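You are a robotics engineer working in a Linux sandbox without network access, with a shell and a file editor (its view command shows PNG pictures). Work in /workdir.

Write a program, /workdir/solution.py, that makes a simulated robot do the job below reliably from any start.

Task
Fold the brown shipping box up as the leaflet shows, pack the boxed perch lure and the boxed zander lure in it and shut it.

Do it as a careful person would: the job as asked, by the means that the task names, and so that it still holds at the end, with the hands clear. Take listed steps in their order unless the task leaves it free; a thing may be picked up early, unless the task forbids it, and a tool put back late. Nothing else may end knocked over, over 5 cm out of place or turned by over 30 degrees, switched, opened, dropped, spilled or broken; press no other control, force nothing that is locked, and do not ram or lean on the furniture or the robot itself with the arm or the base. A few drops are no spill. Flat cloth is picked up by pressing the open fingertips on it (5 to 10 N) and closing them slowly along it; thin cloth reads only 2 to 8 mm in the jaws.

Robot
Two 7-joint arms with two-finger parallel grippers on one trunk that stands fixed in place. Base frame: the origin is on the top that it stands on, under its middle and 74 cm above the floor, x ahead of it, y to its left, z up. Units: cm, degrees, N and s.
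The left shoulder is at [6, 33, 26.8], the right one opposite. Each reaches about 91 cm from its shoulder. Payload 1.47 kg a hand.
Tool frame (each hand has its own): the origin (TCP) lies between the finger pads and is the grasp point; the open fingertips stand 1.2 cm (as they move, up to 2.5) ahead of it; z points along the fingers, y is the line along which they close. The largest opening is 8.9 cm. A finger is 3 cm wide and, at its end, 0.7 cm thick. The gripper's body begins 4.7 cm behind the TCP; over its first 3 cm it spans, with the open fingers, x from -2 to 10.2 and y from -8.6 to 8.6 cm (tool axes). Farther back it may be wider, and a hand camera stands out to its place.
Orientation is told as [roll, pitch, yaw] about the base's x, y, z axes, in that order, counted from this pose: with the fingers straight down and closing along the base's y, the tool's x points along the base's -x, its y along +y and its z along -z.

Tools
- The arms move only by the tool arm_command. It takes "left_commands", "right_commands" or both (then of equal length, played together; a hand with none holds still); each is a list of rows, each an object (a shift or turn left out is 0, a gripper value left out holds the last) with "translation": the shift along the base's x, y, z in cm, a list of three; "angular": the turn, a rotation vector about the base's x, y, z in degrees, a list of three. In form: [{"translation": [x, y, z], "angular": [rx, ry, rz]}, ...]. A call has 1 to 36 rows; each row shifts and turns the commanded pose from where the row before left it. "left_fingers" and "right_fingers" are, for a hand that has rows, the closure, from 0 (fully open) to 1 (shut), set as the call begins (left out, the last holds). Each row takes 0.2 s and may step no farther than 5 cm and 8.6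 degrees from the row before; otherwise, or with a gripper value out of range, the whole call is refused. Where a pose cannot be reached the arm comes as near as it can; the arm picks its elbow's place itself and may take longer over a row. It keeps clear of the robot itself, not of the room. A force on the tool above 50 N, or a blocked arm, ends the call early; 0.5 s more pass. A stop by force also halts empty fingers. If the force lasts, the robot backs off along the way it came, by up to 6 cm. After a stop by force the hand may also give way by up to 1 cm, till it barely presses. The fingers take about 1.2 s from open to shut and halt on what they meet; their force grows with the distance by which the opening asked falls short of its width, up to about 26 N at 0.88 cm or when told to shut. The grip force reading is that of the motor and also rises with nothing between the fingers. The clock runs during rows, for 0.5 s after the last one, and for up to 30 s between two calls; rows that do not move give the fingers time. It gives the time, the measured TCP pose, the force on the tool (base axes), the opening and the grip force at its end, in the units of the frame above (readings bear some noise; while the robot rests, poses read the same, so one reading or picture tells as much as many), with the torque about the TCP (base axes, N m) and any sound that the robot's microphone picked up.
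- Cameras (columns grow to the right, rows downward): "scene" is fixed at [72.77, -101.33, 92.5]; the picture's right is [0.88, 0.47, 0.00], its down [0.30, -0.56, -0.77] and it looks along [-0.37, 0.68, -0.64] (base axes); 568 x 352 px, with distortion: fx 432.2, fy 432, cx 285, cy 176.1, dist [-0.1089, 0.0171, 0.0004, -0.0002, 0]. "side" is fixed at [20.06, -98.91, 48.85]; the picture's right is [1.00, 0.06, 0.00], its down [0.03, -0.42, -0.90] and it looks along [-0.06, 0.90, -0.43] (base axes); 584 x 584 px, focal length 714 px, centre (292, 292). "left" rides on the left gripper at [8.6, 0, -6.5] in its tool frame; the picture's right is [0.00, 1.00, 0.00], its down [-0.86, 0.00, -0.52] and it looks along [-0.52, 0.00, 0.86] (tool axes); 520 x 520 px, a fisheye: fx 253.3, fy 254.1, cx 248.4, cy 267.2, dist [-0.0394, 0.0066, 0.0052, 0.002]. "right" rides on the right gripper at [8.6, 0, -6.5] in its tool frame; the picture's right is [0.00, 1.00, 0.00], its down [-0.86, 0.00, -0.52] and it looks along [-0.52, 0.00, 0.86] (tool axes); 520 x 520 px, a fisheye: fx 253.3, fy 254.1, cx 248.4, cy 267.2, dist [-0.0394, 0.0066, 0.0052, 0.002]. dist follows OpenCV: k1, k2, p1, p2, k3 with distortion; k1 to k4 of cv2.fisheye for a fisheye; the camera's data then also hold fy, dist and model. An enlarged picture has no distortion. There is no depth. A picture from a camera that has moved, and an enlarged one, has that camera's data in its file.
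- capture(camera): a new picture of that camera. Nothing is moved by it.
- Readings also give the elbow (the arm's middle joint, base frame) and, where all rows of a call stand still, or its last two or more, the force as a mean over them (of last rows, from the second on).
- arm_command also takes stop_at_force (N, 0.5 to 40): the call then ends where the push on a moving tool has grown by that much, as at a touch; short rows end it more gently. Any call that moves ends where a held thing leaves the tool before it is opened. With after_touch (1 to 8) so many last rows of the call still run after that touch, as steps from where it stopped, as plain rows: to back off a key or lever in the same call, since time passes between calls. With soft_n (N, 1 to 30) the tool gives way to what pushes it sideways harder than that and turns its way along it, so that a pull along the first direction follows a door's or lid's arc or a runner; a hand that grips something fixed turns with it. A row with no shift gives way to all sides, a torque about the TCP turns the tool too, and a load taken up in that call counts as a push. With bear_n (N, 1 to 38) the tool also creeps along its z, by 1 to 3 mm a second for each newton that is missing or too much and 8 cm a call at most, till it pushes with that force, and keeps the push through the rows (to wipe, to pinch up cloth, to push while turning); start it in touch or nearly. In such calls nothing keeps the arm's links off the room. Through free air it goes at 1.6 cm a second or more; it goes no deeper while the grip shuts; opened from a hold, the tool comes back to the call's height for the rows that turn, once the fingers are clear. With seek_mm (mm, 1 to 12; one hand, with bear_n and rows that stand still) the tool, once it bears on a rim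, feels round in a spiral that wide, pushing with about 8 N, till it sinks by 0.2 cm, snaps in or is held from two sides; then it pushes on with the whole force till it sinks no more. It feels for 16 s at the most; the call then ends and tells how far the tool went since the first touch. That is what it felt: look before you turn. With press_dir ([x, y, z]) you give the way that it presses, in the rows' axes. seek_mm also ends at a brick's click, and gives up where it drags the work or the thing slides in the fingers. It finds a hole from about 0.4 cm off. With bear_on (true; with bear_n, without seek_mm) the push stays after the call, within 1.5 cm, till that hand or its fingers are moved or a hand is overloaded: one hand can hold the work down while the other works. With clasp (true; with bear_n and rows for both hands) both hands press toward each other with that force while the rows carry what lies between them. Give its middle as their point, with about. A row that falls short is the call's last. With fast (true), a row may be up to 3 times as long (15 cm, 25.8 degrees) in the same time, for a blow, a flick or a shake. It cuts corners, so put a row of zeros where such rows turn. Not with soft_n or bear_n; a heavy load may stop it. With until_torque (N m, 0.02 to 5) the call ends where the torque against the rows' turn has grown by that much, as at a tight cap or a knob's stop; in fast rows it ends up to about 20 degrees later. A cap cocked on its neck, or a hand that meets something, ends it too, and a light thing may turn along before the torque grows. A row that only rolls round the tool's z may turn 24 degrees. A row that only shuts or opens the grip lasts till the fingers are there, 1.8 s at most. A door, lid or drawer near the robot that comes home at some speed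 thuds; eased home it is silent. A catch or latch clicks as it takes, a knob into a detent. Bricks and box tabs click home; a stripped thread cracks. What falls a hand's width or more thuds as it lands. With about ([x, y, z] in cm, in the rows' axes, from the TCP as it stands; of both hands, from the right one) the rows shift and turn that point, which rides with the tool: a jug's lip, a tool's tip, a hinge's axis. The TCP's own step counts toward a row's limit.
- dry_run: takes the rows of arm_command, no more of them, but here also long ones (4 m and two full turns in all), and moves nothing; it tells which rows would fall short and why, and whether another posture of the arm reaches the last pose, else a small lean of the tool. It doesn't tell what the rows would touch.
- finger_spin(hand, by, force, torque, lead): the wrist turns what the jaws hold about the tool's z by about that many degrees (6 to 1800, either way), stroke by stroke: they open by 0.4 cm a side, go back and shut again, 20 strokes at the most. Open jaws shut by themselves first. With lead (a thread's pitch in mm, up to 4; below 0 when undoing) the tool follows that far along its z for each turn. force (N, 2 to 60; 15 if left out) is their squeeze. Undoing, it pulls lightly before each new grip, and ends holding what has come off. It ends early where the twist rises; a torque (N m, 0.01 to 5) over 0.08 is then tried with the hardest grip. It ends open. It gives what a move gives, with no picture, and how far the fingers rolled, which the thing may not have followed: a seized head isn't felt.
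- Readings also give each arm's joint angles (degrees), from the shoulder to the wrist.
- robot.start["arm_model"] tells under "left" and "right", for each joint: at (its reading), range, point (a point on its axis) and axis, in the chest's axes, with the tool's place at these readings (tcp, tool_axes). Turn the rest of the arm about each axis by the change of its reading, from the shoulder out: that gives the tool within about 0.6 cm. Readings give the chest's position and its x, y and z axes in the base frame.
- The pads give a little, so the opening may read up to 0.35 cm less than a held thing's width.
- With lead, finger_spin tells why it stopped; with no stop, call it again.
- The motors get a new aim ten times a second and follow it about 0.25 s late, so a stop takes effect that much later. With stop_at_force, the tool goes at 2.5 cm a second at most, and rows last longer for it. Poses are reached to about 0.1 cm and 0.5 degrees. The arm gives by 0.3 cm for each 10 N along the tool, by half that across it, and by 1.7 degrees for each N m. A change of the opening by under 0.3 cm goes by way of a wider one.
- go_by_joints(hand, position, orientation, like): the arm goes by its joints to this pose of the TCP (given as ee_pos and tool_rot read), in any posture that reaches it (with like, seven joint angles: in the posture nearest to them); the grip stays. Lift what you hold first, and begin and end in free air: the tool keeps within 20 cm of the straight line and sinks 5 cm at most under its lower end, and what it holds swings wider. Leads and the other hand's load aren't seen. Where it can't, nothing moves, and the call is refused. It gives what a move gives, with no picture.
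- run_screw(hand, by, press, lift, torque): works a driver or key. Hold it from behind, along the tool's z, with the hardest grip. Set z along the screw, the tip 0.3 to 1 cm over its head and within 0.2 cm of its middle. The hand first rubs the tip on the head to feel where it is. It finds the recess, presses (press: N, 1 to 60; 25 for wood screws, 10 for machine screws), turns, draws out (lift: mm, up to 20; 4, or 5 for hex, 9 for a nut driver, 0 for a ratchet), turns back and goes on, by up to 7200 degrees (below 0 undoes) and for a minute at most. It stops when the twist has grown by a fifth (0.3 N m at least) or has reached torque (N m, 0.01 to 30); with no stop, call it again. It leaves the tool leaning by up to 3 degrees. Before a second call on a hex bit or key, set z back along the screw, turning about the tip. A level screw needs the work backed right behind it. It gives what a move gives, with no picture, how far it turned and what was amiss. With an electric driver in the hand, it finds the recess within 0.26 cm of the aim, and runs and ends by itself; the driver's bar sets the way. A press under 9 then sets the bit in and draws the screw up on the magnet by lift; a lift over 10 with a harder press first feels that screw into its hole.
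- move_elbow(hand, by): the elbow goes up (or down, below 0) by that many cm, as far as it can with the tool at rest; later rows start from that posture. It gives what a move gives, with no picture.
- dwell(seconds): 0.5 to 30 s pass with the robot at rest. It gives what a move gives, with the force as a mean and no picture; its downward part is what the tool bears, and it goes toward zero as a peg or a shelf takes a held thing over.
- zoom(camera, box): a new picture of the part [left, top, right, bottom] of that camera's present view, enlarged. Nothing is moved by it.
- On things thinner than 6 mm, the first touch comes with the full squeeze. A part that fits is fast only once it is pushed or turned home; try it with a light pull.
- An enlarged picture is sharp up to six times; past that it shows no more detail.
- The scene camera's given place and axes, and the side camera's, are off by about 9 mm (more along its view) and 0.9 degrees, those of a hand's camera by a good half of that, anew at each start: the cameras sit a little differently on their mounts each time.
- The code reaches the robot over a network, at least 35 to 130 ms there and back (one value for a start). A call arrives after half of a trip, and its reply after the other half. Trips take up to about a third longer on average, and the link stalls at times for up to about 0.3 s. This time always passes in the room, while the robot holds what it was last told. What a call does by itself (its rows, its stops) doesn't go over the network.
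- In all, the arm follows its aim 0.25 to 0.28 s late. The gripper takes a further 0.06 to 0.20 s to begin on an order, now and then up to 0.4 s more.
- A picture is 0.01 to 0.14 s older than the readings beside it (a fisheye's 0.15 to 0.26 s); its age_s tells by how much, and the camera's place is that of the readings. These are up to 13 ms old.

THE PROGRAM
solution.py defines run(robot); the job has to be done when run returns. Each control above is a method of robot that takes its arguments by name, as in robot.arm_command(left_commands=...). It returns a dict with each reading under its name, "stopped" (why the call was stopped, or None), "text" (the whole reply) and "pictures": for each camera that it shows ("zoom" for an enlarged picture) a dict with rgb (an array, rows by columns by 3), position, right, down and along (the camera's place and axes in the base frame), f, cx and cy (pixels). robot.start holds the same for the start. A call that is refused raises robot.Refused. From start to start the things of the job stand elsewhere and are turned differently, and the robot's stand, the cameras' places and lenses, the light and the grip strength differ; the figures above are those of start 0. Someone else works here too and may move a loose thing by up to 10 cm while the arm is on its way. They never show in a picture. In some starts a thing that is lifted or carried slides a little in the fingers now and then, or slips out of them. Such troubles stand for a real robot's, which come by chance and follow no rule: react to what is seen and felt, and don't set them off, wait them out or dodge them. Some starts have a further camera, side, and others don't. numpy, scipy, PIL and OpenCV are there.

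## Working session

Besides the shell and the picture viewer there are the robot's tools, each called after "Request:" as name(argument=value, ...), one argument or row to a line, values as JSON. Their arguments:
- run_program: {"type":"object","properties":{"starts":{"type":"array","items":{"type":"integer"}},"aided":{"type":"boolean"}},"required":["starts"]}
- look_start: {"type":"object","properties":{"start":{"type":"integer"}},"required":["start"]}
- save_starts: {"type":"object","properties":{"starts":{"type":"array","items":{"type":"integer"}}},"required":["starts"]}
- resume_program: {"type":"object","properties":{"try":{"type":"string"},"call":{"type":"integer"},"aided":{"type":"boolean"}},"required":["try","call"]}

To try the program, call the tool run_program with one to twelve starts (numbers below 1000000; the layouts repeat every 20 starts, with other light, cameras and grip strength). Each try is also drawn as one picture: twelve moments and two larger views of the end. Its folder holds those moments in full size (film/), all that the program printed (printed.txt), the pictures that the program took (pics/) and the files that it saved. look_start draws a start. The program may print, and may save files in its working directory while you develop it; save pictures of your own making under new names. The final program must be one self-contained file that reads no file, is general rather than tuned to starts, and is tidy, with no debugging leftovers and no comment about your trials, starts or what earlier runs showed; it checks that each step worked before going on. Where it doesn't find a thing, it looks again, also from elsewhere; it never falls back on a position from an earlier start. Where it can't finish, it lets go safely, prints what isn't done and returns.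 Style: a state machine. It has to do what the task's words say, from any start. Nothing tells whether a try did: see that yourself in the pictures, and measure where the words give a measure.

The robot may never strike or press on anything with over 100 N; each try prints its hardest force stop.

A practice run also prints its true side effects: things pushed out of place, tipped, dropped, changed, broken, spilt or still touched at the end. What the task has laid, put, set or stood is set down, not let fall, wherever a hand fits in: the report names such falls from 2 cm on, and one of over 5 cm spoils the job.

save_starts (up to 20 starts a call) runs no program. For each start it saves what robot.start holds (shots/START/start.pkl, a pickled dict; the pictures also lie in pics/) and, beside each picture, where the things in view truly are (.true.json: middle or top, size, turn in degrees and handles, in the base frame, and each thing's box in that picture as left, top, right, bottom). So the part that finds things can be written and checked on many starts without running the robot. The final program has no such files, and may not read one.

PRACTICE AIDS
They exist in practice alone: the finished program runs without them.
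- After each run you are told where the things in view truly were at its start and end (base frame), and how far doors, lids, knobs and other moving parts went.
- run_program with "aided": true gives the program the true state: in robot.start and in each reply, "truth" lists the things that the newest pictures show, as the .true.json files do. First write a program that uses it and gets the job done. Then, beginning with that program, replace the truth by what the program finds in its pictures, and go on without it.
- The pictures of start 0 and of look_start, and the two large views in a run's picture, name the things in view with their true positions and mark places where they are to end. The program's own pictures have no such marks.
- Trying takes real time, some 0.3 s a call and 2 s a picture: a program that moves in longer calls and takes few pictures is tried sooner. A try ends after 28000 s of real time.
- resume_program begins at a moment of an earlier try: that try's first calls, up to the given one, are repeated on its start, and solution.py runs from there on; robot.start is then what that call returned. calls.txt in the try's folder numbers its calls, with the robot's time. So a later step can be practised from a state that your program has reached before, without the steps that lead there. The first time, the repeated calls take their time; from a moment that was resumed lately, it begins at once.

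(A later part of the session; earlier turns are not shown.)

```bash
cd /workdir; cat dev/src/a_geometry.py dev/src/b_arm.py
```

```text
"""Folds the brown shipping box, packs the perch and the zander lure and shuts the lid.

Lengths are in cm, angles in degrees, forces in N; a pose is a 4 x 4 matrix.
The box's own axes: x to its right side, y to its back wall, z up, from the middle of its floor.
"""
import itertools
import math
from dataclasses import dataclass, field

import cv2
import numpy as np
from scipy import ndimage, sparse
from scipy.sparse.csgraph import dijkstra
from scipy.spatial.transform import Rotation

X, Y, Z = np.eye(3)


class Setback(Exception):
    """A step did not go as planned; the job looks again and carries on from what it sees."""


class Stuck(Exception):
    """The job cannot be finished."""


# ---------------------------------------------------------------- geometry

def vec(*values):
    return np.array(values, float)


def dot(a, b):
    return np.einsum('...i,...i', a, b)


def length(a):
    return np.sqrt(dot(a, a))


def unit(a):
    return a / (length(a)[..., None] + 1e-12)


def cos_sin(angle):
    return np.cos(np.radians(angle)), np.sin(np.radians(angle))


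def wrap(angle):
    return (angle + 180) % 360 - 180


def shift(offset):
    pose = np.tile(np.eye(4), np.shape(offset)[:-1] + (1, 1))
    pose[..., :3, 3] = offset
    return pose


def turn(axis, angle, about=None):
    """The turn(s) by `angle` round a unit axis through `about`."""
    c, s = (np.asarray(v)[..., None, None] for v in cos_sin(angle))
    k = np.zeros((4, 4))
    k[:3, :3] = np.cross(np.eye(3), axis)
    pose = np.eye(4) + s * k + (1 - c) * (k @ k)
    return pose if about is None else shift(about) @ pose @ shift(-about)


def placed(place):
    """The pose(s) of something that lies on the table at (x, y, yaw)."""
    place = np.asarray(place, float)
    return shift(place * (1, 1, 0)) @ turn(Z, place[..., 2])


def apply(pose, points):
    return points @ np.swapaxes(pose[..., :3, :3], -1, -2) + pose[..., None, :3, 3]


def position(pose):
    return pose[..., :3, 3]


def motion(start, end):
    """The shift and the rotation vector that lead from one pose to another."""
    spin = Rotation.from_matrix(end[..., :3, :3] @ np.swapaxes(start[..., :3, :3], -1, -2))
    return position(end) - position(start), spin.as_rotvec(degrees=True)


def moved(pose, offset, spin):
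    result = shift(position(pose) + offset)
    result[:3, :3] = Rotation.from_rotvec(spin, degrees=True).as_matrix() @ pose[:3, :3]
    return result


def pieces(offset, spin, step, angle):
    return max(1, math.ceil(max(length(offset) / step, length(spin) / angle) - 1e-6))


def filled_in(poses, step, angle):
    """The same way with no gap wider than `step` and `angle`."""
    result = [poses[0]]
    for start, end in zip(poses, poses[1:]):
        offset, spin = motion(start, end)
        n = pieces(offset, spin, step, angle)
        result += [moved(start, offset * i / n, spin * i / n) for i in range(1, n + 1)]
    return np.array(result)


def block(xs, ys, zs):
    return vec(*itertools.product(xs, ys, zs))


def segment_distance(points, start, end):
    along = np.clip(dot(points - start, end - start) / dot(end - start, end - start), 0, 1)
    return length(points - start - along[..., None] * (end - start))
# ---------------------------------------------------------------- the robot's shape and reach

SIDE = {'left': 1, 'right': -1}
OTHER = {'left': 'right', 'right': 'left'}
SHOULDER = {hand: vec(6, 33 * side, 26.8) for hand, side in SIDE.items()}
LINKS = vec((0, 0, 0), (0, 0, 29.3), (5.25, 0, 0), (-7.75, 0, 34.25), (0, 0, 0), (-7.6, 0, 9.7), (0, 0, 15))
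LOWEST_JOINTS = vec(-170, -110, -170, 35, -170, -90, -170)
HIGHEST_JOINTS = vec(170, 110, 170, 164, 170, 150, 170)
FINGERS_DOWN = np.diag([-1., 1, -1, 1])
WIDEST = 8.9
PAD = 1.55

# Balls that cover an arm: (frame, x, y, z, radius); frames 0 to 6 ride on the joints, 7 is the tool.
BALLS = vec((1, 0, 0, 0, 8), (1, 0, 0, 14, 6), (1, 0, 0, 26, 6),
            (3, 0, 6, 0, 5.2), (3, 0, -6, 0, 5.2), (3, -5, 0, 8, 6), (3, -7.7, 0, 17, 5.5),
            (4, 0, 0, -9, 6), (4, 0, 3, 0, 4.5), (4, 0, -3, 0, 4.5), (5, -7.6, 0, 0, 4.5), (5, -7.6, 0, 6, 4.2),
            (7, 0, 0, -15, 4), (7, 0, 2, -11, 3.4), (7, 0, -2, -11, 3.4), (7, 0, 3, -6, 2.8), (7, 0, -3, -6, 2.8),
            (7, -4.4, 0, -10.1, 2.2), (7, 9.2, 0, -8.3, 2.4), (7, 0, 0, -2.5, 2.2), (7, 0, 0, 0.8, 1.7))
BALL_FRAME, RADIUS = BALLS[:, 0].astype(int), BALLS[:, 4]
UPPER_ARM, WRIST_AND_HAND, HAND = slice(0, 3), slice(8, None), slice(12, None)

# The parts of the robot that never move: (one end, other end, radius).
STAND = [(vec(0, 0, -5), vec(0, 0, 4), 5), (vec(-10, 0, 10), vec(5, 0, 10), 3.2), (vec(0, 0, 10), vec(0, 0, 120), 2),
         (vec(6, 33, -5), vec(6, 33, 18), 6), (vec(6, -33, -5), vec(6, -33, 18), 6)]


def tip_ahead(opening):
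    """How far the fingertips stand ahead of the TCP, from the fingers' linkage."""
    angle = math.acos((opening / 2 - 0.9) / 5.5) - math.atan2(4.204, 3.547)
    return 3.547 * math.sin(angle) + 4.204 * math.cos(angle) - 2.99


def finger(point, out, lean=0, corner=0, tilt=0, opening=0):
    """The tool pose with the fingertips at `point` and the camera toward `out`.

    The hand leans toward `out` by `lean` and is tilted round `out` by `tilt`;
    `corner` picks the pad's edge that is at the point: -1 away from the camera, 1 toward it.
    """
    pose = np.eye(4)
    pose[:3, :3] = np.column_stack([out, np.cross(-Z, out), -Z])
    tip = vec(corner * PAD, 0, tip_ahead(opening))
    return shift(point) @ turn(out, tilt) @ turn(np.cross(Z, out), lean) @ pose @ shift(-tip)


def arm_frames(hand, joints):
    pose, frames = shift(SHOULDER[hand]), []
    for j, link in enumerate(LINKS):
        pose = pose @ turn(Y if j % 2 else -SIDE[hand] * Z, joints[..., j])
        frames.append(pose)
        pose = pose @ shift(link)
    return np.stack(frames + [pose @ turn(Z, 180)], -3)


def tool_pose(hand, joints):
    return arm_frames(hand, joints)[..., 7, :, :]


def arm_balls(hand, joints):
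    frames = arm_frames(hand, joints)[..., BALL_FRAME, :3, :]
    return dot(frames[..., :3], BALLS[:, None, 1:4]) + frames[..., 3]


def joints_for(hand, pose, swivel, wrist, shoulder=-1):
    """The joints for a tool pose, with the elbow swung inboard by `swivel`.

    `wrist` and `shoulder` (1 or -1) pick among the ways to bend these joints; wrist -1 reaches nearer.
    """
    tool_x, tool_z = pose[..., :3, 0], pose[..., :3, 2]
    flange = position(pose) - 24.7 * tool_z - SHOULDER[hand]
    centre = flange - wrist * 7.6 * unit(flange * (1, 1, 0))
    upper, fore = 29.77, 35.12
    c, s = cos_sin(swivel * SIDE[hand])
    for _ in range(7):
        bend = np.arccos(np.clip((dot(centre, centre) - upper ** 2 - fore ** 2) / (2 * upper * fore), -1, 1))
        elbow = bend + math.radians(22.91)
        rise = (math.radians(10.16) + np.arctan2(fore * np.sin(bend), upper + fore * np.cos(bend)))[..., None]
        line = unit(centre)
        level = unit(np.cross(Z, line))
        y4 = c * level + s * np.cross(line, level)
        up = np.cross(line, y4)
        z5 = line * np.cos(rise - elbow[..., None]) + up * np.sin(rise - elbow[..., None])
        y6 = wrist * unit(np.cross(z5, tool_z))
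        x6 = np.cross(y6, tool_z)
        before, centre = centre, flange + 7.6 * x6
    z3 = line * np.cos(rise) + up * np.sin(rise)
    y2 = shoulder * unit(np.cross(Z, z3))
    sign = -SIDE[hand]
    joints = np.degrees(np.stack([
        sign * np.arctan2(-y2[..., 0], y2[..., 1]), shoulder * np.arccos(np.clip(z3[..., 2], -1, 1)),
        sign * np.arctan2(-dot(y4, np.cross(y2, z3)), dot(y4, y2)), elbow,
        sign * np.arctan2(-dot(y6, np.cross(y4, z5)), dot(y6, y4)), wrist * np.arccos(np.clip(dot(z5, tool_z), -1, 1)),
        sign * np.arctan2(-dot(tool_x, y6), -dot(tool_x, x6))], -1))
    return np.where(length(centre - before)[..., None] < 0.5, joints, 180.)


def postures(hand, pose):
    ways = itertools.product((20, 35, 50, 65), (1, -1), (1, -1))
    joints = np.array([joints_for(hand, pose, *way) for way in ways])
    return joints[joint_room(joints) > 0]


def follow(hand, joints, poses):
    """The joints along the tool's way when the arm turns them as little as it can, for several first postures."""
    way = []
    for pose in poses:
        for _ in range(2):
            frames = arm_frames(hand, joints)
            offset, spin = motion(frames[:, 7], pose)
            axes = np.stack([frames[:, j, :3, 1] if j % 2 else -SIDE[hand] * frames[:, j, :3, 2] for j in range(7)], 1)
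            effect = np.concatenate([np.cross(axes, position(frames[:, 7:]) - position(frames[:, :7])), 20 * axes], 2)
            error = np.concatenate([offset, 20 * np.radians(spin)], 1)[..., None]
            change = effect @ np.linalg.solve(effect.transpose(0, 2, 1) @ effect + 0.5 * np.eye(6), error)
            joints = joints + np.degrees(change[..., 0])
        way.append(np.where(length(error[..., 0])[:, None] < 0.6, joints, 180.))
    return np.stack(way, 1)


def joint_room(joints, which=slice(None)):
    """The room to the nearest joint limit; 3 degrees count as much as 1 cm."""
    return np.minimum(joints - LOWEST_JOINTS, HIGHEST_JOINTS - joints)[..., which].min(-1) / 3


def ball_gaps(balls, others, mine=slice(None), theirs=slice(None)):
    apart = length(balls[..., mine, None, :] - others[..., None, theirs, :])
    return apart - RADIUS[mine, None] - RADIUS[theirs]


def stand_distance(points):
    return np.min([segment_distance(points, start, end) - radius for start, end, radius in STAND], 0)


def own_room(balls):
    """How clear an arm is of the robot's stand and of itself."""
    stand = (stand_distance(balls[..., 3:, :]) - RADIUS[3:]).min(-1)
    return np.minimum(stand, ball_gaps(balls, balls, WRIST_AND_HAND, UPPER_ARM).min((-1, -2))) - 1


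def mutual_room(balls, others, together):
    """How clear the arms are of each other. Hands that work `together` have ways laid out to miss each other."""
    gaps = ball_gaps(balls, others) - 1.5
    if together:
        gaps[..., HAND.start - 2:, HAND.start - 2:] = np.inf
    return gaps.min((-1, -2))


# ---------------------------------------------------------------- driving the robot

class Hands:
    """Sends moves as poses and keeps the latest readings."""

    def __init__(self, robot):
        self.robot = robot
        self.reading = robot.start
        self.heard = ''
        self.aim = {hand: self.pose(hand) for hand in SIDE}

    def pose(self, hand):
        pose = shift(vec(*self.reading[hand + '_ee_pos']))
        pose[:3, :3] = Rotation.from_euler('xyz', self.reading[hand + '_tool_rot'], degrees=True).as_matrix()
        return pose @ FINGERS_DOWN

    def joints(self, hand):
        return vec(*self.reading[hand + '_joint angles'])

    def force(self, hand):
        return vec(*self.reading[hand + '_force'])

    def opening(self, hand):
        return float(np.clip(self.reading[hand + '_opening'], 0, WIDEST))

    def call(self, tool, **arguments):
        try:
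            reply = getattr(self.robot, tool)(**arguments)
        except self.robot.Refused as refusal:
            raise Setback(f'{tool} was refused: {refusal}') from None
        if 'left_ee_pos' in reply:
            self.reading = reply
        self.heard += str(reply.get('heard') or '')
        return reply

    def move(self, ways, step=3., angle=8., opening=None, rest=0, **options):
        """Plays the hands' lists of poses together. Returns whether a touch that was asked for ended it."""
        count = max(map(len, ways.values()))
        ways = {hand: [self.aim[hand], *way] + [way[-1]] * (count - len(way)) for hand, way in ways.items()}
        rows = {hand: [] for hand in ways}
        for i in range(count):
            legs = {hand: motion(way[i], way[i + 1]) for hand, way in ways.items()}
            n = max(pieces(*leg, step, angle) for leg in legs.values())
            for hand, (offset, spin) in legs.items():
                rows[hand] += [{'translation': (offset / n).tolist(), 'angular': (spin / n).tolist()}] * n
        rows = {hand: listed + [{'translation': [0, 0, 0]}] * rest for hand, listed in rows.items()}
        fingers = {hand + '_fingers': 1 - width / WIDEST for hand, width in (opening or {}).items()}
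        for first in range(0, max(map(len, rows.values())), 36):
            commands = {hand + '_commands': listed[first:first + 36] for hand, listed in rows.items()}
            reply = self.call('arm_command', **commands, **(fingers if first == 0 else {}), **options)
            short = 'out of reach' in reply['text']
            if short or reply['stopped']:
                self.aim.update({hand: self.pose(hand) for hand in ways})
                if short or 'stop_at_force' not in options or 'blocked' in str(reply['stopped']):
                    raise Setback(reply['stopped'] or 'a pose was out of reach')
                return True
        self.aim.update({hand: self.pose(hand) if 'bear_n' in options else way[-1] for hand, way in ways.items()})
        return False

    def go(self, hand, *poses, opening=None, **options):
        opening = None if opening is None else {hand: opening}
        return self.move({hand: poses or [self.aim[hand]]}, opening=opening, **options)

    def nudge(self, hand, offset, **options):
        return self.go(hand, shift(offset) @ self.aim[hand], **options)

    def jump(self, hand, joints, pose=None):
        """Goes straight by the joints."""
        pose = tool_pose(hand, joints) if pose is None else pose
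        angles = Rotation.from_matrix((pose @ FINGERS_DOWN)[:3, :3]).as_euler('xyz', degrees=True)
        reply = self.call('go_by_joints', hand=hand, position=position(pose).tolist(),
                          orientation=angles.tolist(), like=joints.tolist())
        self.aim[hand] = self.pose(hand) if reply['stopped'] else pose
        if reply['stopped']:
            raise Setback(reply['stopped'])

    def wait(self, seconds):
        self.call('dwell', seconds=seconds)
```

```bash
cd /workdir; cat dev/src/c_room.py dev/s1.py dev/build.sh dev/fake.py
```

```text
# ---------------------------------------------------------------- the room and ways through it

MAP_CORNER, MAP_SHAPE = vec(-45, -90), (125, 181)
MAP = np.stack([*np.indices(MAP_SHAPE) + MAP_CORNER[:, None, None], np.zeros(MAP_SHAPE)], -1)
TALL, LOW = 28, 3


def signed_distance(inside):
    """For each map cell, how far it lies outside the marked cells."""
    if not inside.any():
        return np.full(MAP_SHAPE, 100.)
    return np.where(inside, 0.5 - ndimage.distance_transform_edt(inside), ndimage.distance_transform_edt(~inside) - 0.5)


def on_map(values, points):
    cells = np.moveaxis(points[..., :2] - MAP_CORNER, -1, 0)
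    return ndimage.map_coordinates(values, cells.reshape(2, -1), order=1, mode='nearest').reshape(cells.shape[1:])


class Room:
    """Distances to the table's edge, to tall things (the leaflet) and to low ones (the board with the lures).

    Walls and shelves may stand close by, so the arms keep within the span that is known to be free.
    """

    def __init__(self, hands):
        self.off_table = np.full(MAP_SHAPE, -100.)
        self.tall = self.low = np.full(MAP_SHAPE, 100.)
        self.span = vec(-45, 45)
        for hand in SIDE:
            self.widen(arm_balls(hand, hands.joints(hand))[1:, 1], RADIUS[1:] - 1)

    def widen(self, ys, margin):
        self.span = vec(min(self.span[0], np.min(ys - margin)), max(self.span[1], np.max(ys + margin)))

    def clearance(self, balls, picking=False):
        balls, radius = balls[..., 1:, :], RADIUS[1:]
        x, y, z = np.moveaxis(balls, -1, 0)
        room = np.minimum(np.minimum(y - self.span[0], self.span[1] - y), x + 23)
        room = np.minimum(room, np.maximum(on_map(self.tall, balls), z - TALL) - 1.5)
        low = np.maximum(on_map(self.low, balls), z - LOW) - 0.7
        if picking:
            low[..., -2:] = np.inf
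        return (np.minimum(room, low) - radius).min(-1)


def straight_enough(hand, start, end):
    """Whether the robot takes this move by the joints as it is, without a way round of its own."""
    way = position(tool_pose(hand, np.linspace(start, end, 12)))
    return segment_distance(way, way[0], way[-1] + 1e-3).max() < 15 and way[:, 2].min() > min(way[[0, -1], 2]) - 3.5


def route(hand, start, goal, clearance):
    """Joint waypoints from start to goal that keep clear, straight or by one point on the way; None if there are none."""
    needed = min(0, clearance(np.array([start, goal])).min()) - 0.3
    if clearance(np.linspace(start, goal, 30)).min() > needed:
        return [goal]
    random = np.random.default_rng(0)
    for spread in (8, 16, 30, 50):
        vias = start + random.uniform(0.1, 0.9, (150, 1)) * (goal - start) + random.normal(0, spread, (150, 7))
        for steps in (1, 5, 24):
            shares = np.linspace(1, 0, steps, endpoint=False)[:, None, None]
            for end in (start, goal):
                vias = vias[clearance(end + shares * (vias - end)).min(0) > needed]
        if len(vias):
            return [vias[np.argmin(length(vias - start) + length(vias - goal))], goal]
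    return None


def travel(hands, hand, waypoints, pose):
    legs = [hands.joints(hand), *waypoints]
    while len(legs) > 1:
        if straight_enough(hand, legs[0], legs[1]):
            legs.pop(0)
            hands.jump(hand, legs[0], pose if len(legs) == 1 else None)
        else:
            legs.insert(1, (legs[0] + legs[1]) / 2)
def run(robot):
    hands=Hands(robot); room=Room(hands)
    def go(h,pose):
        other=arm_balls(OTHER[h],hands.joints(OTHER[h]))
        def cl(q):
            b=arm_balls(h,q); return np.min([joint_room(q),own_room(b),room.clearance(b),mutual_room(b,other,False),(b[...,2]-RADIUS).min(-1)-12,np.maximum(48-b[...,0]-RADIUS,b[...,2]-RADIUS-27).min(-1)],0)
        Q=postures(h,pose); Q=Q[cl(Q)>0]; q0=hands.joints(h)
        for q in sorted(Q,key=lambda q:length(q-q0)):
            r=route(h,q0,q,cl)
            if r is not None:
                if hasattr(robot,'dry'): print(h,len(r),q,cl(q))
                travel(hands,h,r,pose); return True
        print('no way',h,len(Q)); return False
    for pt,d,lean in(((33,19,29),(1,0,0),0),((30,15,29),(-.9,-.44,0),-28)):
        todo=list(SIDE)
        for k in range(2): todo=[h for h in todo if not go(h,finger(vec(*pt)*(1,SIDE[h],1),unit(vec(*d)*(1,SIDE[h],1)),lean))]
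        for h in SIDE: hands.call('capture',camera=h)
    print(hands.reading['clock'],[l for l in hands.reading['text'].split('\n') if 'hardest' in l])
#!/bin/bash
cd /workdir; python3 - "$@" <<'P'
import sys,glob
open('solution.py','w').write('\n\n'.join(open(f).read().strip('\n')+'\n' for f in sorted(glob.glob('dev/src/*.py'))+sys.argv[1:]))
P
python3 -m py_compile solution.py && wc -l solution.py
import pickle,numpy as np
class Fake:
    dry=1
    class Refused(Exception): pass
    def __init__(s,n,S):
        s.start=pickle.load(open(f'/workdir/shots/{n}/start.pkl','rb')); s.r=dict(s.start); s.n=0
    def go_by_joints(s,hand,position,orientation,like):
        s.r=dict(s.r); s.r.update({hand+'_ee_pos':position,hand+'_tool_rot':orientation,hand+'_joint angles':like,'stopped':None}); s.n+=1; return s.r
    def capture(s,camera): return s.r
```

```bash
cd /workdir; bash dev/build.sh dev/s1.py; ls shots; ls shots/0 shots/0/pics; cat dev/lay.py dev/vis0.py
```

```text
438 solution.py
0
1
10
11
12
13
14
15
16
17
18
19
2
3
4
5
6
7
8
9
shots/0:
pics
start.pkl

shots/0/pics:
000_left.json
000_left.png
000_left.true.json
000_right.json
000_right.png
000_right.true.json
000_scene.json
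000_scene.png
000_scene.true.json
000_side.json
000_side.png
000_side.true.json
import sys; sys.path.insert(0,'/workdir/dev')
from vis0 import *
import sim
def truth(n):
    T={}
    for f in glob.glob(f'/workdir/shots/{n}/pics/*.true.json'):
        t=json.load(open(f)); t=t if isinstance(t,list) else t.get('things',t)
        for x in t: T[x['name']]=x
    return T
if __name__=='__main__':
  for part in (0,1):
    ims=[]
    for n in range(part*10,part*10+10):
        p=load(f'/workdir/shots/{n}/pics/000_scene.png'); s=2.4
        im=ortho(p,np.zeros(3),np.array([0,-1.,0]),np.array([1.,0,0]),(-80,80),(-40,70),s)[:,:,::-1].copy()
        im=np.clip(im*1.3,0,255).astype('u1')
        px=lambda x,y:(int((80-y)*s),int((70-x)*s))
        T=truth(n); b=T['brown shipping box']; a=math.radians(b['yaw']); c=b['centre']
        for k,P in sim.PAN.items():
            q=np.array([px(c[0]+u*math.cos(a)-v*math.sin(a),c[1]+u*math.sin(a)+v*math.cos(a)) for u,v in P[4]])
            cv2.polylines(im,[q],True,(0,255,255) if k!='base' else (0,0,255),1)
        for (x,y,r) in((0,0,5),(6,33,6.3),(6,-33,6.3)): cv2.circle(im,px(x,y),int(r*s),(255,0,0),1)
        for k,t in T.items():
            if 'shipping box' not in k: cv2.circle(im,px(*t['centre'][:2]) if 'centre' in t else px(*t['top'][:2]),3,(0,255,0),-1)
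        for x in range(-30,70,10): cv2.line(im,px(x,80),px(x,77),(255,255,255)); cv2.putText(im,str(x),px(x-1,77),0,.3,(255,255,255))
        cv2.putText(im,str(n),(340,20),0,.7,(255,255,255),2); ims.append(im)
    while len(ims)%4: ims.append(ims[0]*0)
    cv2.imwrite(f'/workdir/tmp/lay{part}.png',np.vstack([np.hstack(ims[i:i+4]) for i in range(0,len(ims),4)]))
import numpy as np, cv2, json, glob, math
def load(f):
    p=json.load(open(f[:-4]+'.json')); p={k:(np.array(v) if isinstance(v,list) else v) for k,v in p.items()}
    p['rgb']=cv2.imread(f)[:,:,::-1].copy(); return p
def project(p,W):
    d=W-p['position']; x,y,z=d@p['right'],d@p['down'],d@p['along']
    fx=p['f']; fy=p.get('fy',fx); m=p.get('model')
    if m=='fisheye':
        r=np.hypot(x,y)+1e-9; t=np.arctan2(r,z); k=p['dist']; s=t*(1+k[0]*t**2+k[1]*t**4+k[2]*t**6+k[3]*t**8)/r
        x,y=x*s,y*s
    else:
        z=np.where(z>1e-3,z,1e-3); x,y=x/z,y/z
        if m=='radial':
            k=p['dist']; r2=np.minimum(x*x+y*y,2); s=1+k[0]*r2+k[1]*r2**2+k[4]*r2**3
            x,y=x*s+2*k[2]*x*y+k[3]*(r2+2*x*x), y*s+k[2]*(r2+2*y*y)+2*k[3]*x*y
    return np.stack([p['cx']+fx*x,p['cy']+fy*y],-1)
def ortho(p,o,U,V,ur,vr,s):
    u=np.arange(ur[0],ur[1],1/s); v=np.arange(vr[1],vr[0],-1/s)
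    W=o+u[None,:,None]*U+v[:,None,None]*V
    q=project(p,W).astype(np.float32)
    return cv2.remap(p['rgb'],q[...,0],q[...,1],cv2.INTER_CUBIC)
```

Request:
run_program(
  starts=[0,1,2,3,4,5,6,7,8,9],
  aided=true,
)

```text
start 0: the program ran to its end; ended at 17 s after 10 calls; force stops 0; side effects: none; picture: runs/043_start0/film.png
truly, at the start (base frame, cm): brown shipping box middle [17.8, -16.6, 0.2], turned 180.0 degrees; boxed perch lure middle [24.7, 21.2, 1.9], turned 1.0 degrees; brown shipping box inside top [17.8, -16.7, 0.3], turned 180.0 degrees; boxed zander lure middle [24.5, 29.8, 1.9], turned 1.0 degrees; brown shipping box left front ear middle [30.3, -7.3, 0.2], turned to -0.0 degrees (shut 90.0, open 0.0); brown shipping box left side middle [30.2, -16.6, 0.2], turned to -0.0 degrees (shut 90.0, open 0.0); brown shipping box left back ear middle [30.2, -25.9, 0.2], turned to 0.0 degrees (shut 90.0, open 0.0); brown shipping box front wall middle [17.8, -6.8, 0.2], turned to -0.0 degrees (shut 90.0, open 0.0); brown shipping box wall top middle [17.8, -3.5, 0.2], turned to 0.0 degrees (shut 90.0, open 0.0); brown shipping box inner wall middle [17.8, -0.1, 0.2], turned to 0.0 degrees (shut 90.0, open 0.0); brown shipping box back wall middle [17.8, -26.3, 0.2], turned to -0.0 degrees (shut 90.0, open 0.0); boxed roach lure middle [24.4, 38.4, 1.9], turned 1.0 degrees; brown shipping box left lid wing middle [28.9, -35.8, 0.2], turned to 0.0 degrees (shut 90.0, open 0.0); order board middle [24.6, 29.0, 0.6], turned 1.0 degrees; brown shipping box right front ear middle [5.4, -7.3, 0.2], turned to -0.0 degrees (shut 90.0, open 0.0); brown shipping box lid middle [17.7, -35.5, 0.2], turned to -0.0 degrees (shut 90.0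, open 0.0)
truly, at the end (base frame, cm): brown shipping box middle [17.8, -16.6, 0.2], turned 180.0 degrees; boxed perch lure middle [24.7, 21.2, 1.9], turned 1.0 degrees; brown shipping box inside top [17.8, -16.7, 0.3], turned 180.0 degrees; boxed zander lure middle [24.5, 29.8, 1.9], turned 1.0 degrees; brown shipping box left side middle [30.2, -16.6, 0.2], turned to -0.0 degrees (shut 90.0, open 0.0); brown shipping box left front ear middle [30.3, -7.3, 0.2], turned to -0.0 degrees (shut 90.0, open 0.0); brown shipping box left back ear middle [30.2, -25.9, 0.2], turned to 0.0 degrees (shut 90.0, open 0.0); order board middle [24.6, 29.0, 0.6], turned 1.0 degrees; brown shipping box front wall middle [17.8, -6.8, 0.2], turned to -0.0 degrees (shut 90.0, open 0.0); brown shipping box back wall middle [17.8, -26.3, 0.2], turned to -0.0 degrees (shut 90.0, open 0.0); brown shipping box wall top middle [17.8, -3.5, 0.2], turned to 0.0 degrees (shut 90.0, open 0.0); brown shipping box inner wall middle [17.8, -0.1, 0.2], turned to 0.0 degrees (shut 90.0, open 0.0); brown shipping box left lid wing middle [28.9, -35.8, 0.2], turned to 0.0 degrees (shut 90.0, open 0.0); boxed roach lure middle [24.4, 38.4, 1.9], turned 1.0 degrees; brown shipping box lid middle [17.7, -35.5, 0.2], turned to -0.0 degrees (shut 90.0, open 0.0); brown shipping box right side middle [5.3, -16.5, 0.2], turned to -0.0 degrees (shut 90.0, open 0.0)
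truly, parts that move: brown shipping box left front ear turns from 90 (shut) to 0 (open) degrees: -0 at the start, -0 to -0 on the way, -0 at the end; brown shipping box left side turns from 90 (shut) to 0 (open) degrees: -0 at the start, -0 to -0 on the way, -0 at the end; brown shipping box left back ear turns from 90 (shut) to 0 (open) degrees: 0 at the start, 0 to 0 on the way, 0 at the end; brown shipping box front wall turns from 90 (shut) to 0 (open) degrees: -0 at the start, -0 to -0 on the way, -0 at the end; brown shipping box wall top turns from 90 (shut) to 0 (open) degrees: 0 at the start, 0 to 0 on the way, 0 at the end; brown shipping box inner wall turns from 90 (shut) to 0 (open) degrees: 0 at the start, 0 to 0 on the way, 0 at the end; brown shipping box back wall turns from 90 (shut) to 0 (open) degrees: -0 at the start, -0 to -0 on the way, -0 at the end; brown shipping box left lid wing turns from 90 (shut) to 0 (open) degrees: 0 at the start, 0 to 0 on the way, 0 at the end
left 2 [ 134.3167172    58.97658359 -136.46302212  130.30095865   36.59818616
   98.07296004  -13.63769358] 2.887225737708582
right 2 [ -0.68649437 -37.37274712  20.39039024 133.23417899  12.31536636
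  82.54004882  14.14683092] 3.151734737786785
left 1 [ 153.96151849   24.75538669 -143.69115899  121.73519853   28.95575827
  103.13104423 -148.84507188] 5.346160503213052
right 1 [ -26.03848151  -24.75538669   36.30884101  121.73519853   28.95575827
  103.13104423 -148.84507188] 6.800000000000001
17.1 []

start 1: the program ran to its end; ended at 15 s after 8 calls; force stops 0; side effects: none; picture: runs/043_start1/film.png
truly, at the start (base frame, cm): brown shipping box middle [24.9, -8.4, 0.2], turned 80.0 degrees; boxed perch lure middle [29.8, 30.1, 1.9], turned 174.0 degrees; brown shipping box inside top [24.7, -8.4, 0.3], turned 80.0 degrees; boxed zander lure middle [28.9, 21.6, 1.9], turned 174.0 degrees; brown shipping box inner wall middle [41.1, -11.3, 0.2], turned to -0.0 degrees (shut 90.0, open 0.0); brown shipping box wall top middle [37.8, -10.7, 0.2], turned to -0.0 degrees (shut 90.0, open 0.0); brown shipping box front wall middle [34.5, -10.1, 0.2], turned to -0.0 degrees (shut 90.0, open 0.0); brown shipping box right front ear middle [36.2, 2.2, 0.2], turned to -0.0 degrees (shut 90.0, open 0.0); brown shipping box left front ear middle [31.8, -22.3, 0.2], turned to -0.0 degrees (shut 90.0, open 0.0); brown shipping box right side middle [27.1, 3.9, 0.2], turned to -0.0 degrees (shut 90.0, open 0.0); boxed roach lure middle [28.0, 13.0, 1.9], turned 174.0 degrees; brown shipping box left side middle [22.7, -20.6, 0.2], turned to -0.0 degrees (shut 90.0, open 0.0); brown shipping box back wall middle [15.3, -6.6, 0.2], turned to -0.0 degrees (shut 90.0, open 0.0); brown shipping box right back ear middle [18.0, 5.5, 0.2], turned to 0.0 degrees (shut 90.0, open 0.0); order board middle [29.0, 22.4, 0.6], turned 174.0 degrees;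 brown shipping box left back ear middle [13.6, -19.0, 0.2], turned to 0.0 degrees (shut 90.0, open 0.0)
truly, at the end (base frame, cm): brown shipping box middle [24.9, -8.4, 0.2], turned 80.0 degrees; boxed perch lure middle [29.8, 30.1, 1.9], turned 174.0 degrees; brown shipping box inside top [24.7, -8.4, 0.3], turned 80.0 degrees; boxed zander lure middle [28.9, 21.6, 1.9], turned 174.0 degrees; boxed roach lure middle [28.0, 13.0, 1.9], turned 174.0 degrees; order board middle [29.0, 22.4, 0.6], turned 174.0 degrees; brown shipping box front wall middle [34.5, -10.1, 0.2], turned to -0.0 degrees (shut 90.0, open 0.0); brown shipping box left front ear middle [31.8, -22.3, 0.2], turned to -0.0 degrees (shut 90.0, open 0.0); brown shipping box wall top middle [37.8, -10.7, 0.2], turned to -0.0 degrees (shut 90.0, open 0.0); brown shipping box left side middle [22.7, -20.6, 0.2], turned to -0.0 degrees (shut 90.0, open 0.0); brown shipping box inner wall middle [41.1, -11.3, 0.2], turned to -0.0 degrees (shut 90.0, open 0.0); brown shipping box right side middle [27.1, 3.9, 0.2], turned to -0.0 degrees (shut 90.0, open 0.0); brown shipping box right front ear middle [36.2, 2.2, 0.2], turned to -0.0 degrees (shut 90.0, open 0.0); brown shipping box right back ear middle [18.0, 5.5, 0.2], turned to 0.0 degrees (shut 90.0, open 0.0); brown shipping box left back ear middle [13.6, -19.0, 0.2], turned to 0.0 degrees (shut 90.0, open 0.0); brown shipping box back wall middle [15.3, -6.6, 0.2], turned to -0.0 degrees (shut 90.0, open 0.0)
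truly, parts that move: brown shipping box inner wall turns from 90 (shut) to 0 (open) degrees: -0 at the start, -0 to -0 on the way, -0 at the end; brown shipping box wall top turns from 90 (shut) to 0 (open) degrees: -0 at the start, -0 to -0 on the way, -0 at the end; brown shipping box front wall turns from 90 (shut) to 0 (open) degrees: -0 at the start, -0 to -0 on the way, -0 at the end; brown shipping box right front ear turns from 90 (shut) to 0 (open) degrees: -0 at the start, -0 to -0 on the way, -0 at the end; brown shipping box left front ear turns from 90 (shut) to 0 (open) degrees: -0 at the start, -0 to -0 on the way, -0 at the end; brown shipping box right side turns from 90 (shut) to 0 (open) degrees: -0 at the start, -0 to -0 on the way, -0 at the end; brown shipping box left side turns from 90 (shut) to 0 (open) degrees: -0 at the start, -0 to -0 on the way, -0 at the end; brown shipping box back wall turns from 90 (shut) to 0 (open) degrees: -0 at the start, -0 to -0 on the way, -0 at the end
left 1 [ 146.7589319    50.32562482 -140.55990726  131.52151766   29.27982268
   91.25110271   -4.83318694] 6.262686600841906
right 1 [-18.51500299 -42.87991268  31.89504197 132.52760906  21.12515463
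  86.01103846   4.45971813] 6.223667625438168
left 1 [ 153.96151849   24.75538669 -143.69115899  121.73519853   28.95575827
  103.13104423 -148.84507188] 5.346160503213052
right 1 [ -26.03848151  -24.75538669   36.30884101  121.73519853   28.95575827
  103.13104423 -148.84507188] 6.800000000000001
15.2 []

start 2: the program ran to its end; ended at 15 s after 8 calls; force stops 0; side effects: none; picture: runs/043_start2/film.png
truly, at the start (base frame, cm): brown shipping box middle [21.5, -2.6, 0.2], turned 113.0 degrees; boxed perch lure middle [18.7, 31.3, 1.9], turned -89.0 degrees; brown shipping box inside top [21.3, -2.7, 0.3], turned 113.0 degrees; boxed zander lure middle [27.3, 31.4, 1.9], turned -89.0 degrees; order board middle [26.5, 31.3, 0.6], turned -89.0 degrees; boxed roach lure middle [35.9, 31.4, 1.9], turned -89.0 degrees; brown shipping box inner wall middle [36.6, 3.9, 0.2], turned to 0.0 degrees (shut 90.0, open 0.0); brown shipping box wall top middle [33.5, 2.6, 0.2], turned to 0.0 degrees (shut 90.0, open 0.0); brown shipping box left front ear middle [34.9, -10.4, 0.2], turned to -0.0 degrees (shut 90.0, open 0.0); brown shipping box front wall middle [30.4, 1.2, 0.2], turned to -0.0 degrees (shut 90.0, open 0.0); brown shipping box right front ear middle [25.1, 12.5, 0.2], turned to -0.0 degrees (shut 90.0, open 0.0); brown shipping box left side middle [26.4, -14.1, 0.2], turned to -0.0 degrees (shut 90.0, open 0.0); brown shipping box right side middle [16.5, 8.8, 0.2], turned to -0.0 degrees (shut 90.0, open 0.0); brown shipping box left back ear middle [17.9, -17.7, 0.2], turned to 0.0 degrees (shut 90.0, open 0.0); brown shipping box back wall middle [12.6, -6.5, 0.2], turned to -0.0 degrees (shut 90.0, open 0.0)
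truly, at the end (base frame, cm): brown shipping box middle [21.5, -2.6, 0.2], turned 113.0 degrees; boxed perch lure middle [18.7, 31.3, 1.9], turned -89.0 degrees; brown shipping box inside top [21.3, -2.7, 0.3], turned 113.0 degrees; boxed zander lure middle [27.3, 31.4, 1.9], turned -89.0 degrees; brown shipping box left side middle [26.4, -14.1, 0.2], turned to -0.0 degrees (shut 90.0, open 0.0); brown shipping box left front ear middle [34.9, -10.4, 0.2], turned to -0.0 degrees (shut 90.0, open 0.0); brown shipping box right front ear middle [25.1, 12.5, 0.2], turned to -0.0 degrees (shut 90.0, open 0.0); brown shipping box inner wall middle [36.6, 3.9, 0.2], turned to 0.0 degrees (shut 90.0, open 0.0); boxed roach lure middle [35.9, 31.4, 1.9], turned -89.0 degrees; brown shipping box left back ear middle [17.9, -17.7, 0.2], turned to 0.0 degrees (shut 90.0, open 0.0); brown shipping box wall top middle [33.5, 2.6, 0.2], turned to 0.0 degrees (shut 90.0, open 0.0); brown shipping box front wall middle [30.4, 1.2, 0.2], turned to -0.0 degrees (shut 90.0, open 0.0); order board middle [26.5, 31.3, 0.6], turned -89.0 degrees; brown shipping box right side middle [16.5, 8.8, 0.2], turned to -0.0 degrees (shut 90.0, open 0.0); brown shipping box back wall middle [12.6, -6.5, 0.2], turned to -0.0 degrees (shut 90.0, open 0.0); brown shipping box left lid wing middle [8.3, -20.5, 0.2], turned to 0.0 degrees (shut 90.0, open 0.0)
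truly, parts that move: brown shipping box inner wall turns from 90 (shut) to 0 (open) degrees: 0 at the start, 0 to 0 on the way, 0 at the end; brown shipping box wall top turns from 90 (shut) to 0 (open) degrees: 0 at the start, 0 to 0 on the way, 0 at the end; brown shipping box left front ear turns from 90 (shut) to 0 (open) degrees: -0 at the start, -0 to -0 on the way, -0 at the end; brown shipping box front wall turns from 90 (shut) to 0 (open) degrees: -0 at the start, -0 to -0 on the way, -0 at the end; brown shipping box right front ear turns from 90 (shut) to 0 (open) degrees: -0 at the start, -0 to -0 on the way, -0 at the end; brown shipping box left side turns from 90 (shut) to 0 (open) degrees: -0 at the start, -0 to -0 on the way, -0 at the end; brown shipping box right side turns from 90 (shut) to 0 (open) degrees: -0 at the start, -0 to -0 on the way, -0 at the end; brown shipping box left back ear turns from 90 (shut) to 0 (open) degrees: 0 at the start, 0 to 0 on the way, 0 at the end
left 1 [ -0.68649437 -37.37274712  20.39039024 133.23417899  12.31536636
  82.54004882  14.14683092] 3.151734737786785
right 1 [-18.51500299 -42.87991268  31.89504197 132.52760906  21.12515463
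  86.01103846   4.45971813] 6.223667625438168
left 1 [ -26.03848151  -24.75538669   36.30884101  121.73519853   28.95575827
  103.13104423 -148.84507188] 6.800000000000001
right 1 [ -26.03848151  -24.75538669   36.30884101  121.73519853   28.95575827
  103.13104423 -148.84507188] 6.800000000000001
14.9 []

start 3: the program ran to its end; ended at 16 s after 8 calls; force stops 0; side effects: none; picture: runs/043_start3/film.png
truly, at the start (base frame, cm): brown shipping box middle [23.5, -15.1, 0.2], turned 160.0 degrees; boxed perch lure middle [27.2, 36.1, 1.9], turned 164.0 degrees; brown shipping box inside top [23.5, -15.2, 0.3], turned 160.0 degrees; boxed zander lure middle [24.8, 27.9, 1.9], turned 164.0 degrees; brown shipping box left front ear middle [38.4, -10.6, 0.2], turned to -0.0 degrees (shut 90.0, open 0.0); brown shipping box inner wall middle [29.1, 0.4, 0.2], turned to 0.0 degrees (shut 90.0, open 0.0); brown shipping box wall top middle [28.0, -2.7, 0.2], turned to 0.0 degrees (shut 90.0, open 0.0); order board middle [25.0, 28.6, 0.6], turned 164.0 degrees; brown shipping box front wall middle [26.8, -5.9, 0.2], turned to -0.0 degrees (shut 90.0, open 0.0); brown shipping box left side middle [35.2, -19.3, 0.2], turned to -0.0 degrees (shut 90.0, open 0.0); boxed roach lure middle [22.3, 19.6, 1.9], turned 164.0 degrees; brown shipping box right front ear middle [14.9, -2.1, 0.2], turned to -0.0 degrees (shut 90.0, open 0.0); brown shipping box left back ear middle [32.1, -28.0, 0.2], turned to 0.0 degrees (shut 90.0, open 0.0)
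truly, at the end (base frame, cm): brown shipping box middle [23.5, -15.1, 0.2], turned 160.0 degrees; boxed perch lure middle [27.2, 36.1, 1.9], turned 164.0 degrees; brown shipping box inside top [23.5, -15.2, 0.3], turned 160.0 degrees; boxed zander lure middle [24.8, 27.9, 1.9], turned 164.0 degrees; boxed roach lure middle [22.3, 19.6, 1.9], turned 164.0 degrees; brown shipping box left side middle [35.2, -19.3, 0.2], turned to -0.0 degrees (shut 90.0, open 0.0); brown shipping box left front ear middle [38.4, -10.6, 0.2], turned to -0.0 degrees (shut 90.0, open 0.0); brown shipping box front wall middle [26.8, -5.9, 0.2], turned to -0.0 degrees (shut 90.0, open 0.0); brown shipping box left back ear middle [32.1, -28.0, 0.2], turned to 0.0 degrees (shut 90.0, open 0.0); brown shipping box wall top middle [28.0, -2.7, 0.2], turned to 0.0 degrees (shut 90.0, open 0.0); order board middle [25.0, 28.6, 0.6], turned 164.0 degrees; brown shipping box back wall middle [20.2, -24.2, 0.2], turned to -0.0 degrees (shut 90.0, open 0.0); brown shipping box inner wall middle [29.1, 0.4, 0.2], turned to 0.0 degrees (shut 90.0, open 0.0); brown shipping box right side middle [11.8, -10.9, 0.2], turned to -0.0 degrees (shut 90.0, open 0.0); brown shipping box right front ear middle [14.9, -2.1, 0.2], turned to -0.0 degrees (shut 90.0, open 0.0); brown shipping box left lid wing middle [27.5, -37.0, 0.2], turned to 0.0 degrees (shut 90.0, open 0.0)
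truly, parts that move: brown shipping box left front ear turns from 90 (shut) to 0 (open) degrees: -0 at the start, -0 to -0 on the way, -0 at the end; brown shipping box inner wall turns from 90 (shut) to 0 (open) degrees: 0 at the start, 0 to 0 on the way, 0 at the end; brown shipping box wall top turns from 90 (shut) to 0 (open) degrees: 0 at the start, 0 to 0 on the way, 0 at the end; brown shipping box front wall turns from 90 (shut) to 0 (open) degrees: -0 at the start, -0 to -0 on the way, -0 at the end; brown shipping box left side turns from 90 (shut) to 0 (open) degrees: -0 at the start, -0 to -0 on the way, -0 at the end; brown shipping box right front ear turns from 90 (shut) to 0 (open) degrees: -0 at the start, -0 to -0 on the way, -0 at the end; brown shipping box left back ear turns from 90 (shut) to 0 (open) degrees: 0 at the start, 0 to 0 on the way, 0 at the end; brown shipping box back wall turns from 90 (shut) to 0 (open) degrees: -0 at the start, -0 to -0 on the way, -0 at the end
left 1 [ -0.68649437 -37.37274712  20.39039024 133.23417899  12.31536636
  82.54004882  14.14683092] 3.151734737786785
right 1 [-18.51500299 -42.87991268  31.89504197 132.52760906  21.12515463
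  86.01103846   4.45971813] 6.223667625438168
left 1 [ -26.03848151  -24.75538669   36.30884101  121.73519853   28.95575827
  103.13104423 -148.84507188] 6.800000000000001
right 1 [ -26.03848151  -24.75538669   36.30884101  121.73519853   28.95575827
  103.13104423 -148.84507188] 6.800000000000001
15.9 []

start 4: the program ran to its end; ended at 16 s after 8 calls; force stops 0; side effects: none; picture: runs/043_start4/film.png
truly, at the start (base frame, cm): brown shipping box middle [28.8, -12.2, 0.2], turned 89.0 degrees; boxed perch lure middle [20.7, 21.9, 1.9], turned -90.0 degrees; brown shipping box inside top [28.6, -12.2, 0.3], turned 89.0 degrees; boxed zander lure middle [29.3, 22.0, 1.9], turned -90.0 degrees; brown shipping box left front ear middle [37.9, -24.8, 0.2], turned to -0.0 degrees (shut 90.0, open 0.0); brown shipping box wall top middle [41.9, -12.3, 0.2], turned to -0.0 degrees (shut 90.0, open 0.0); boxed roach lure middle [37.9, 22.0, 1.9], turned -90.0 degrees; brown shipping box inner wall middle [45.2, -12.4, 0.2], turned to -0.0 degrees (shut 90.0, open 0.0); brown shipping box front wall middle [38.5, -12.3, 0.2], turned to -0.0 degrees (shut 90.0, open 0.0); order board middle [28.5, 22.0, 0.6], turned -90.0 degrees; brown shipping box left side middle [28.6, -24.7, 0.2], turned to -0.0 degrees (shut 90.0, open 0.0); brown shipping box right front ear middle [38.1, 0.1, 0.2], turned to -0.0 degrees (shut 90.0, open 0.0); brown shipping box right side middle [28.9, 0.2, 0.2], turned to -0.0 degrees (shut 90.0, open 0.0); brown shipping box left back ear middle [19.4, -24.6, 0.2], turned to 0.0 degrees (shut 90.0, open 0.0); brown shipping box back wall middle [19.0, -12.1, 0.2], turned to -0.0 degrees (shut 90.0, open 0.0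); brown shipping box right back ear middle [19.6, 0.3, 0.2], turned to 0.0 degrees (shut 90.0, open 0.0)
truly, at the end (base frame, cm): brown shipping box middle [28.8, -12.2, 0.2], turned 89.0 degrees; boxed perch lure middle [20.7, 21.9, 1.9], turned -90.0 degrees; brown shipping box inside top [28.6, -12.2, 0.3], turned 89.0 degrees; boxed zander lure middle [29.3, 22.0, 1.9], turned -90.0 degrees; boxed roach lure middle [37.9, 22.0, 1.9], turned -90.0 degrees; order board middle [28.5, 22.0, 0.6], turned -90.0 degrees; brown shipping box front wall middle [38.5, -12.3, 0.2], turned to -0.0 degrees (shut 90.0, open 0.0); brown shipping box left side middle [28.6, -24.7, 0.2], turned to -0.0 degrees (shut 90.0, open 0.0); brown shipping box wall top middle [41.9, -12.3, 0.2], turned to -0.0 degrees (shut 90.0, open 0.0); brown shipping box left front ear middle [37.9, -24.8, 0.2], turned to -0.0 degrees (shut 90.0, open 0.0); brown shipping box back wall middle [19.0, -12.1, 0.2], turned to -0.0 degrees (shut 90.0, open 0.0); brown shipping box inner wall middle [45.2, -12.4, 0.2], turned to -0.0 degrees (shut 90.0, open 0.0); brown shipping box left back ear middle [19.4, -24.6, 0.2], turned to 0.0 degrees (shut 90.0, open 0.0); brown shipping box right side middle [28.9, 0.2, 0.2], turned to -0.0 degrees (shut 90.0, open 0.0); brown shipping box right front ear middle [38.1, 0.1, 0.2], turned to -0.0 degrees (shut 90.0, open 0.0); brown shipping box right back ear middle [19.6, 0.3, 0.2], turned to 0.0 degrees (shut 90.0, open 0.0)
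truly, parts that move: brown shipping box left front ear turns from 90 (shut) to 0 (open) degrees: -0 at the start, -0 to -0 on the way, -0 at the end; brown shipping box wall top turns from 90 (shut) to 0 (open) degrees: -0 at the start, -0 to -0 on the way, -0 at the end; brown shipping box inner wall turns from 90 (shut) to 0 (open) degrees: -0 at the start, -0 to -0 on the way, -0 at the end; brown shipping box front wall turns from 90 (shut) to 0 (open) degrees: -0 at the start, -0 to -0 on the way, -0 at the end; brown shipping box left side turns from 90 (shut) to 0 (open) degrees: -0 at the start, -0 to -0 on the way, -0 at the end; brown shipping box right front ear turns from 90 (shut) to 0 (open) degrees: -0 at the start, -0 to -0 on the way, -0 at the end; brown shipping box right side turns from 90 (shut) to 0 (open) degrees: -0 at the start, -0 to -0 on the way, -0 at the end; brown shipping box left back ear turns from 90 (shut) to 0 (open) degrees: 0 at the start, 0 to 0 on the way, 0 at the end
left 1 [-18.51500299 -42.87991268  31.89504197 132.52760906  21.12515463
  86.01103846   4.45971813] 6.223667625438168
right 1 [ -0.68649437 -37.37274712  20.39039024 133.23417899  12.31536636
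  82.54004882  14.14683092] 6.800000000000001
left 1 [ -26.03848151  -24.75538669   36.30884101  121.73519853   28.95575827
  103.13104423 -148.84507188] 6.800000000000001
right 1 [ -26.03848151  -24.75538669   36.30884101  121.73519853   28.95575827
  103.13104423 -148.84507188] 6.800000000000001
15.5 []

start 5: the program ran to its end; ended at 14 s after 8 calls; force stops 0; side effects: none; picture: runs/043_start5/film.png
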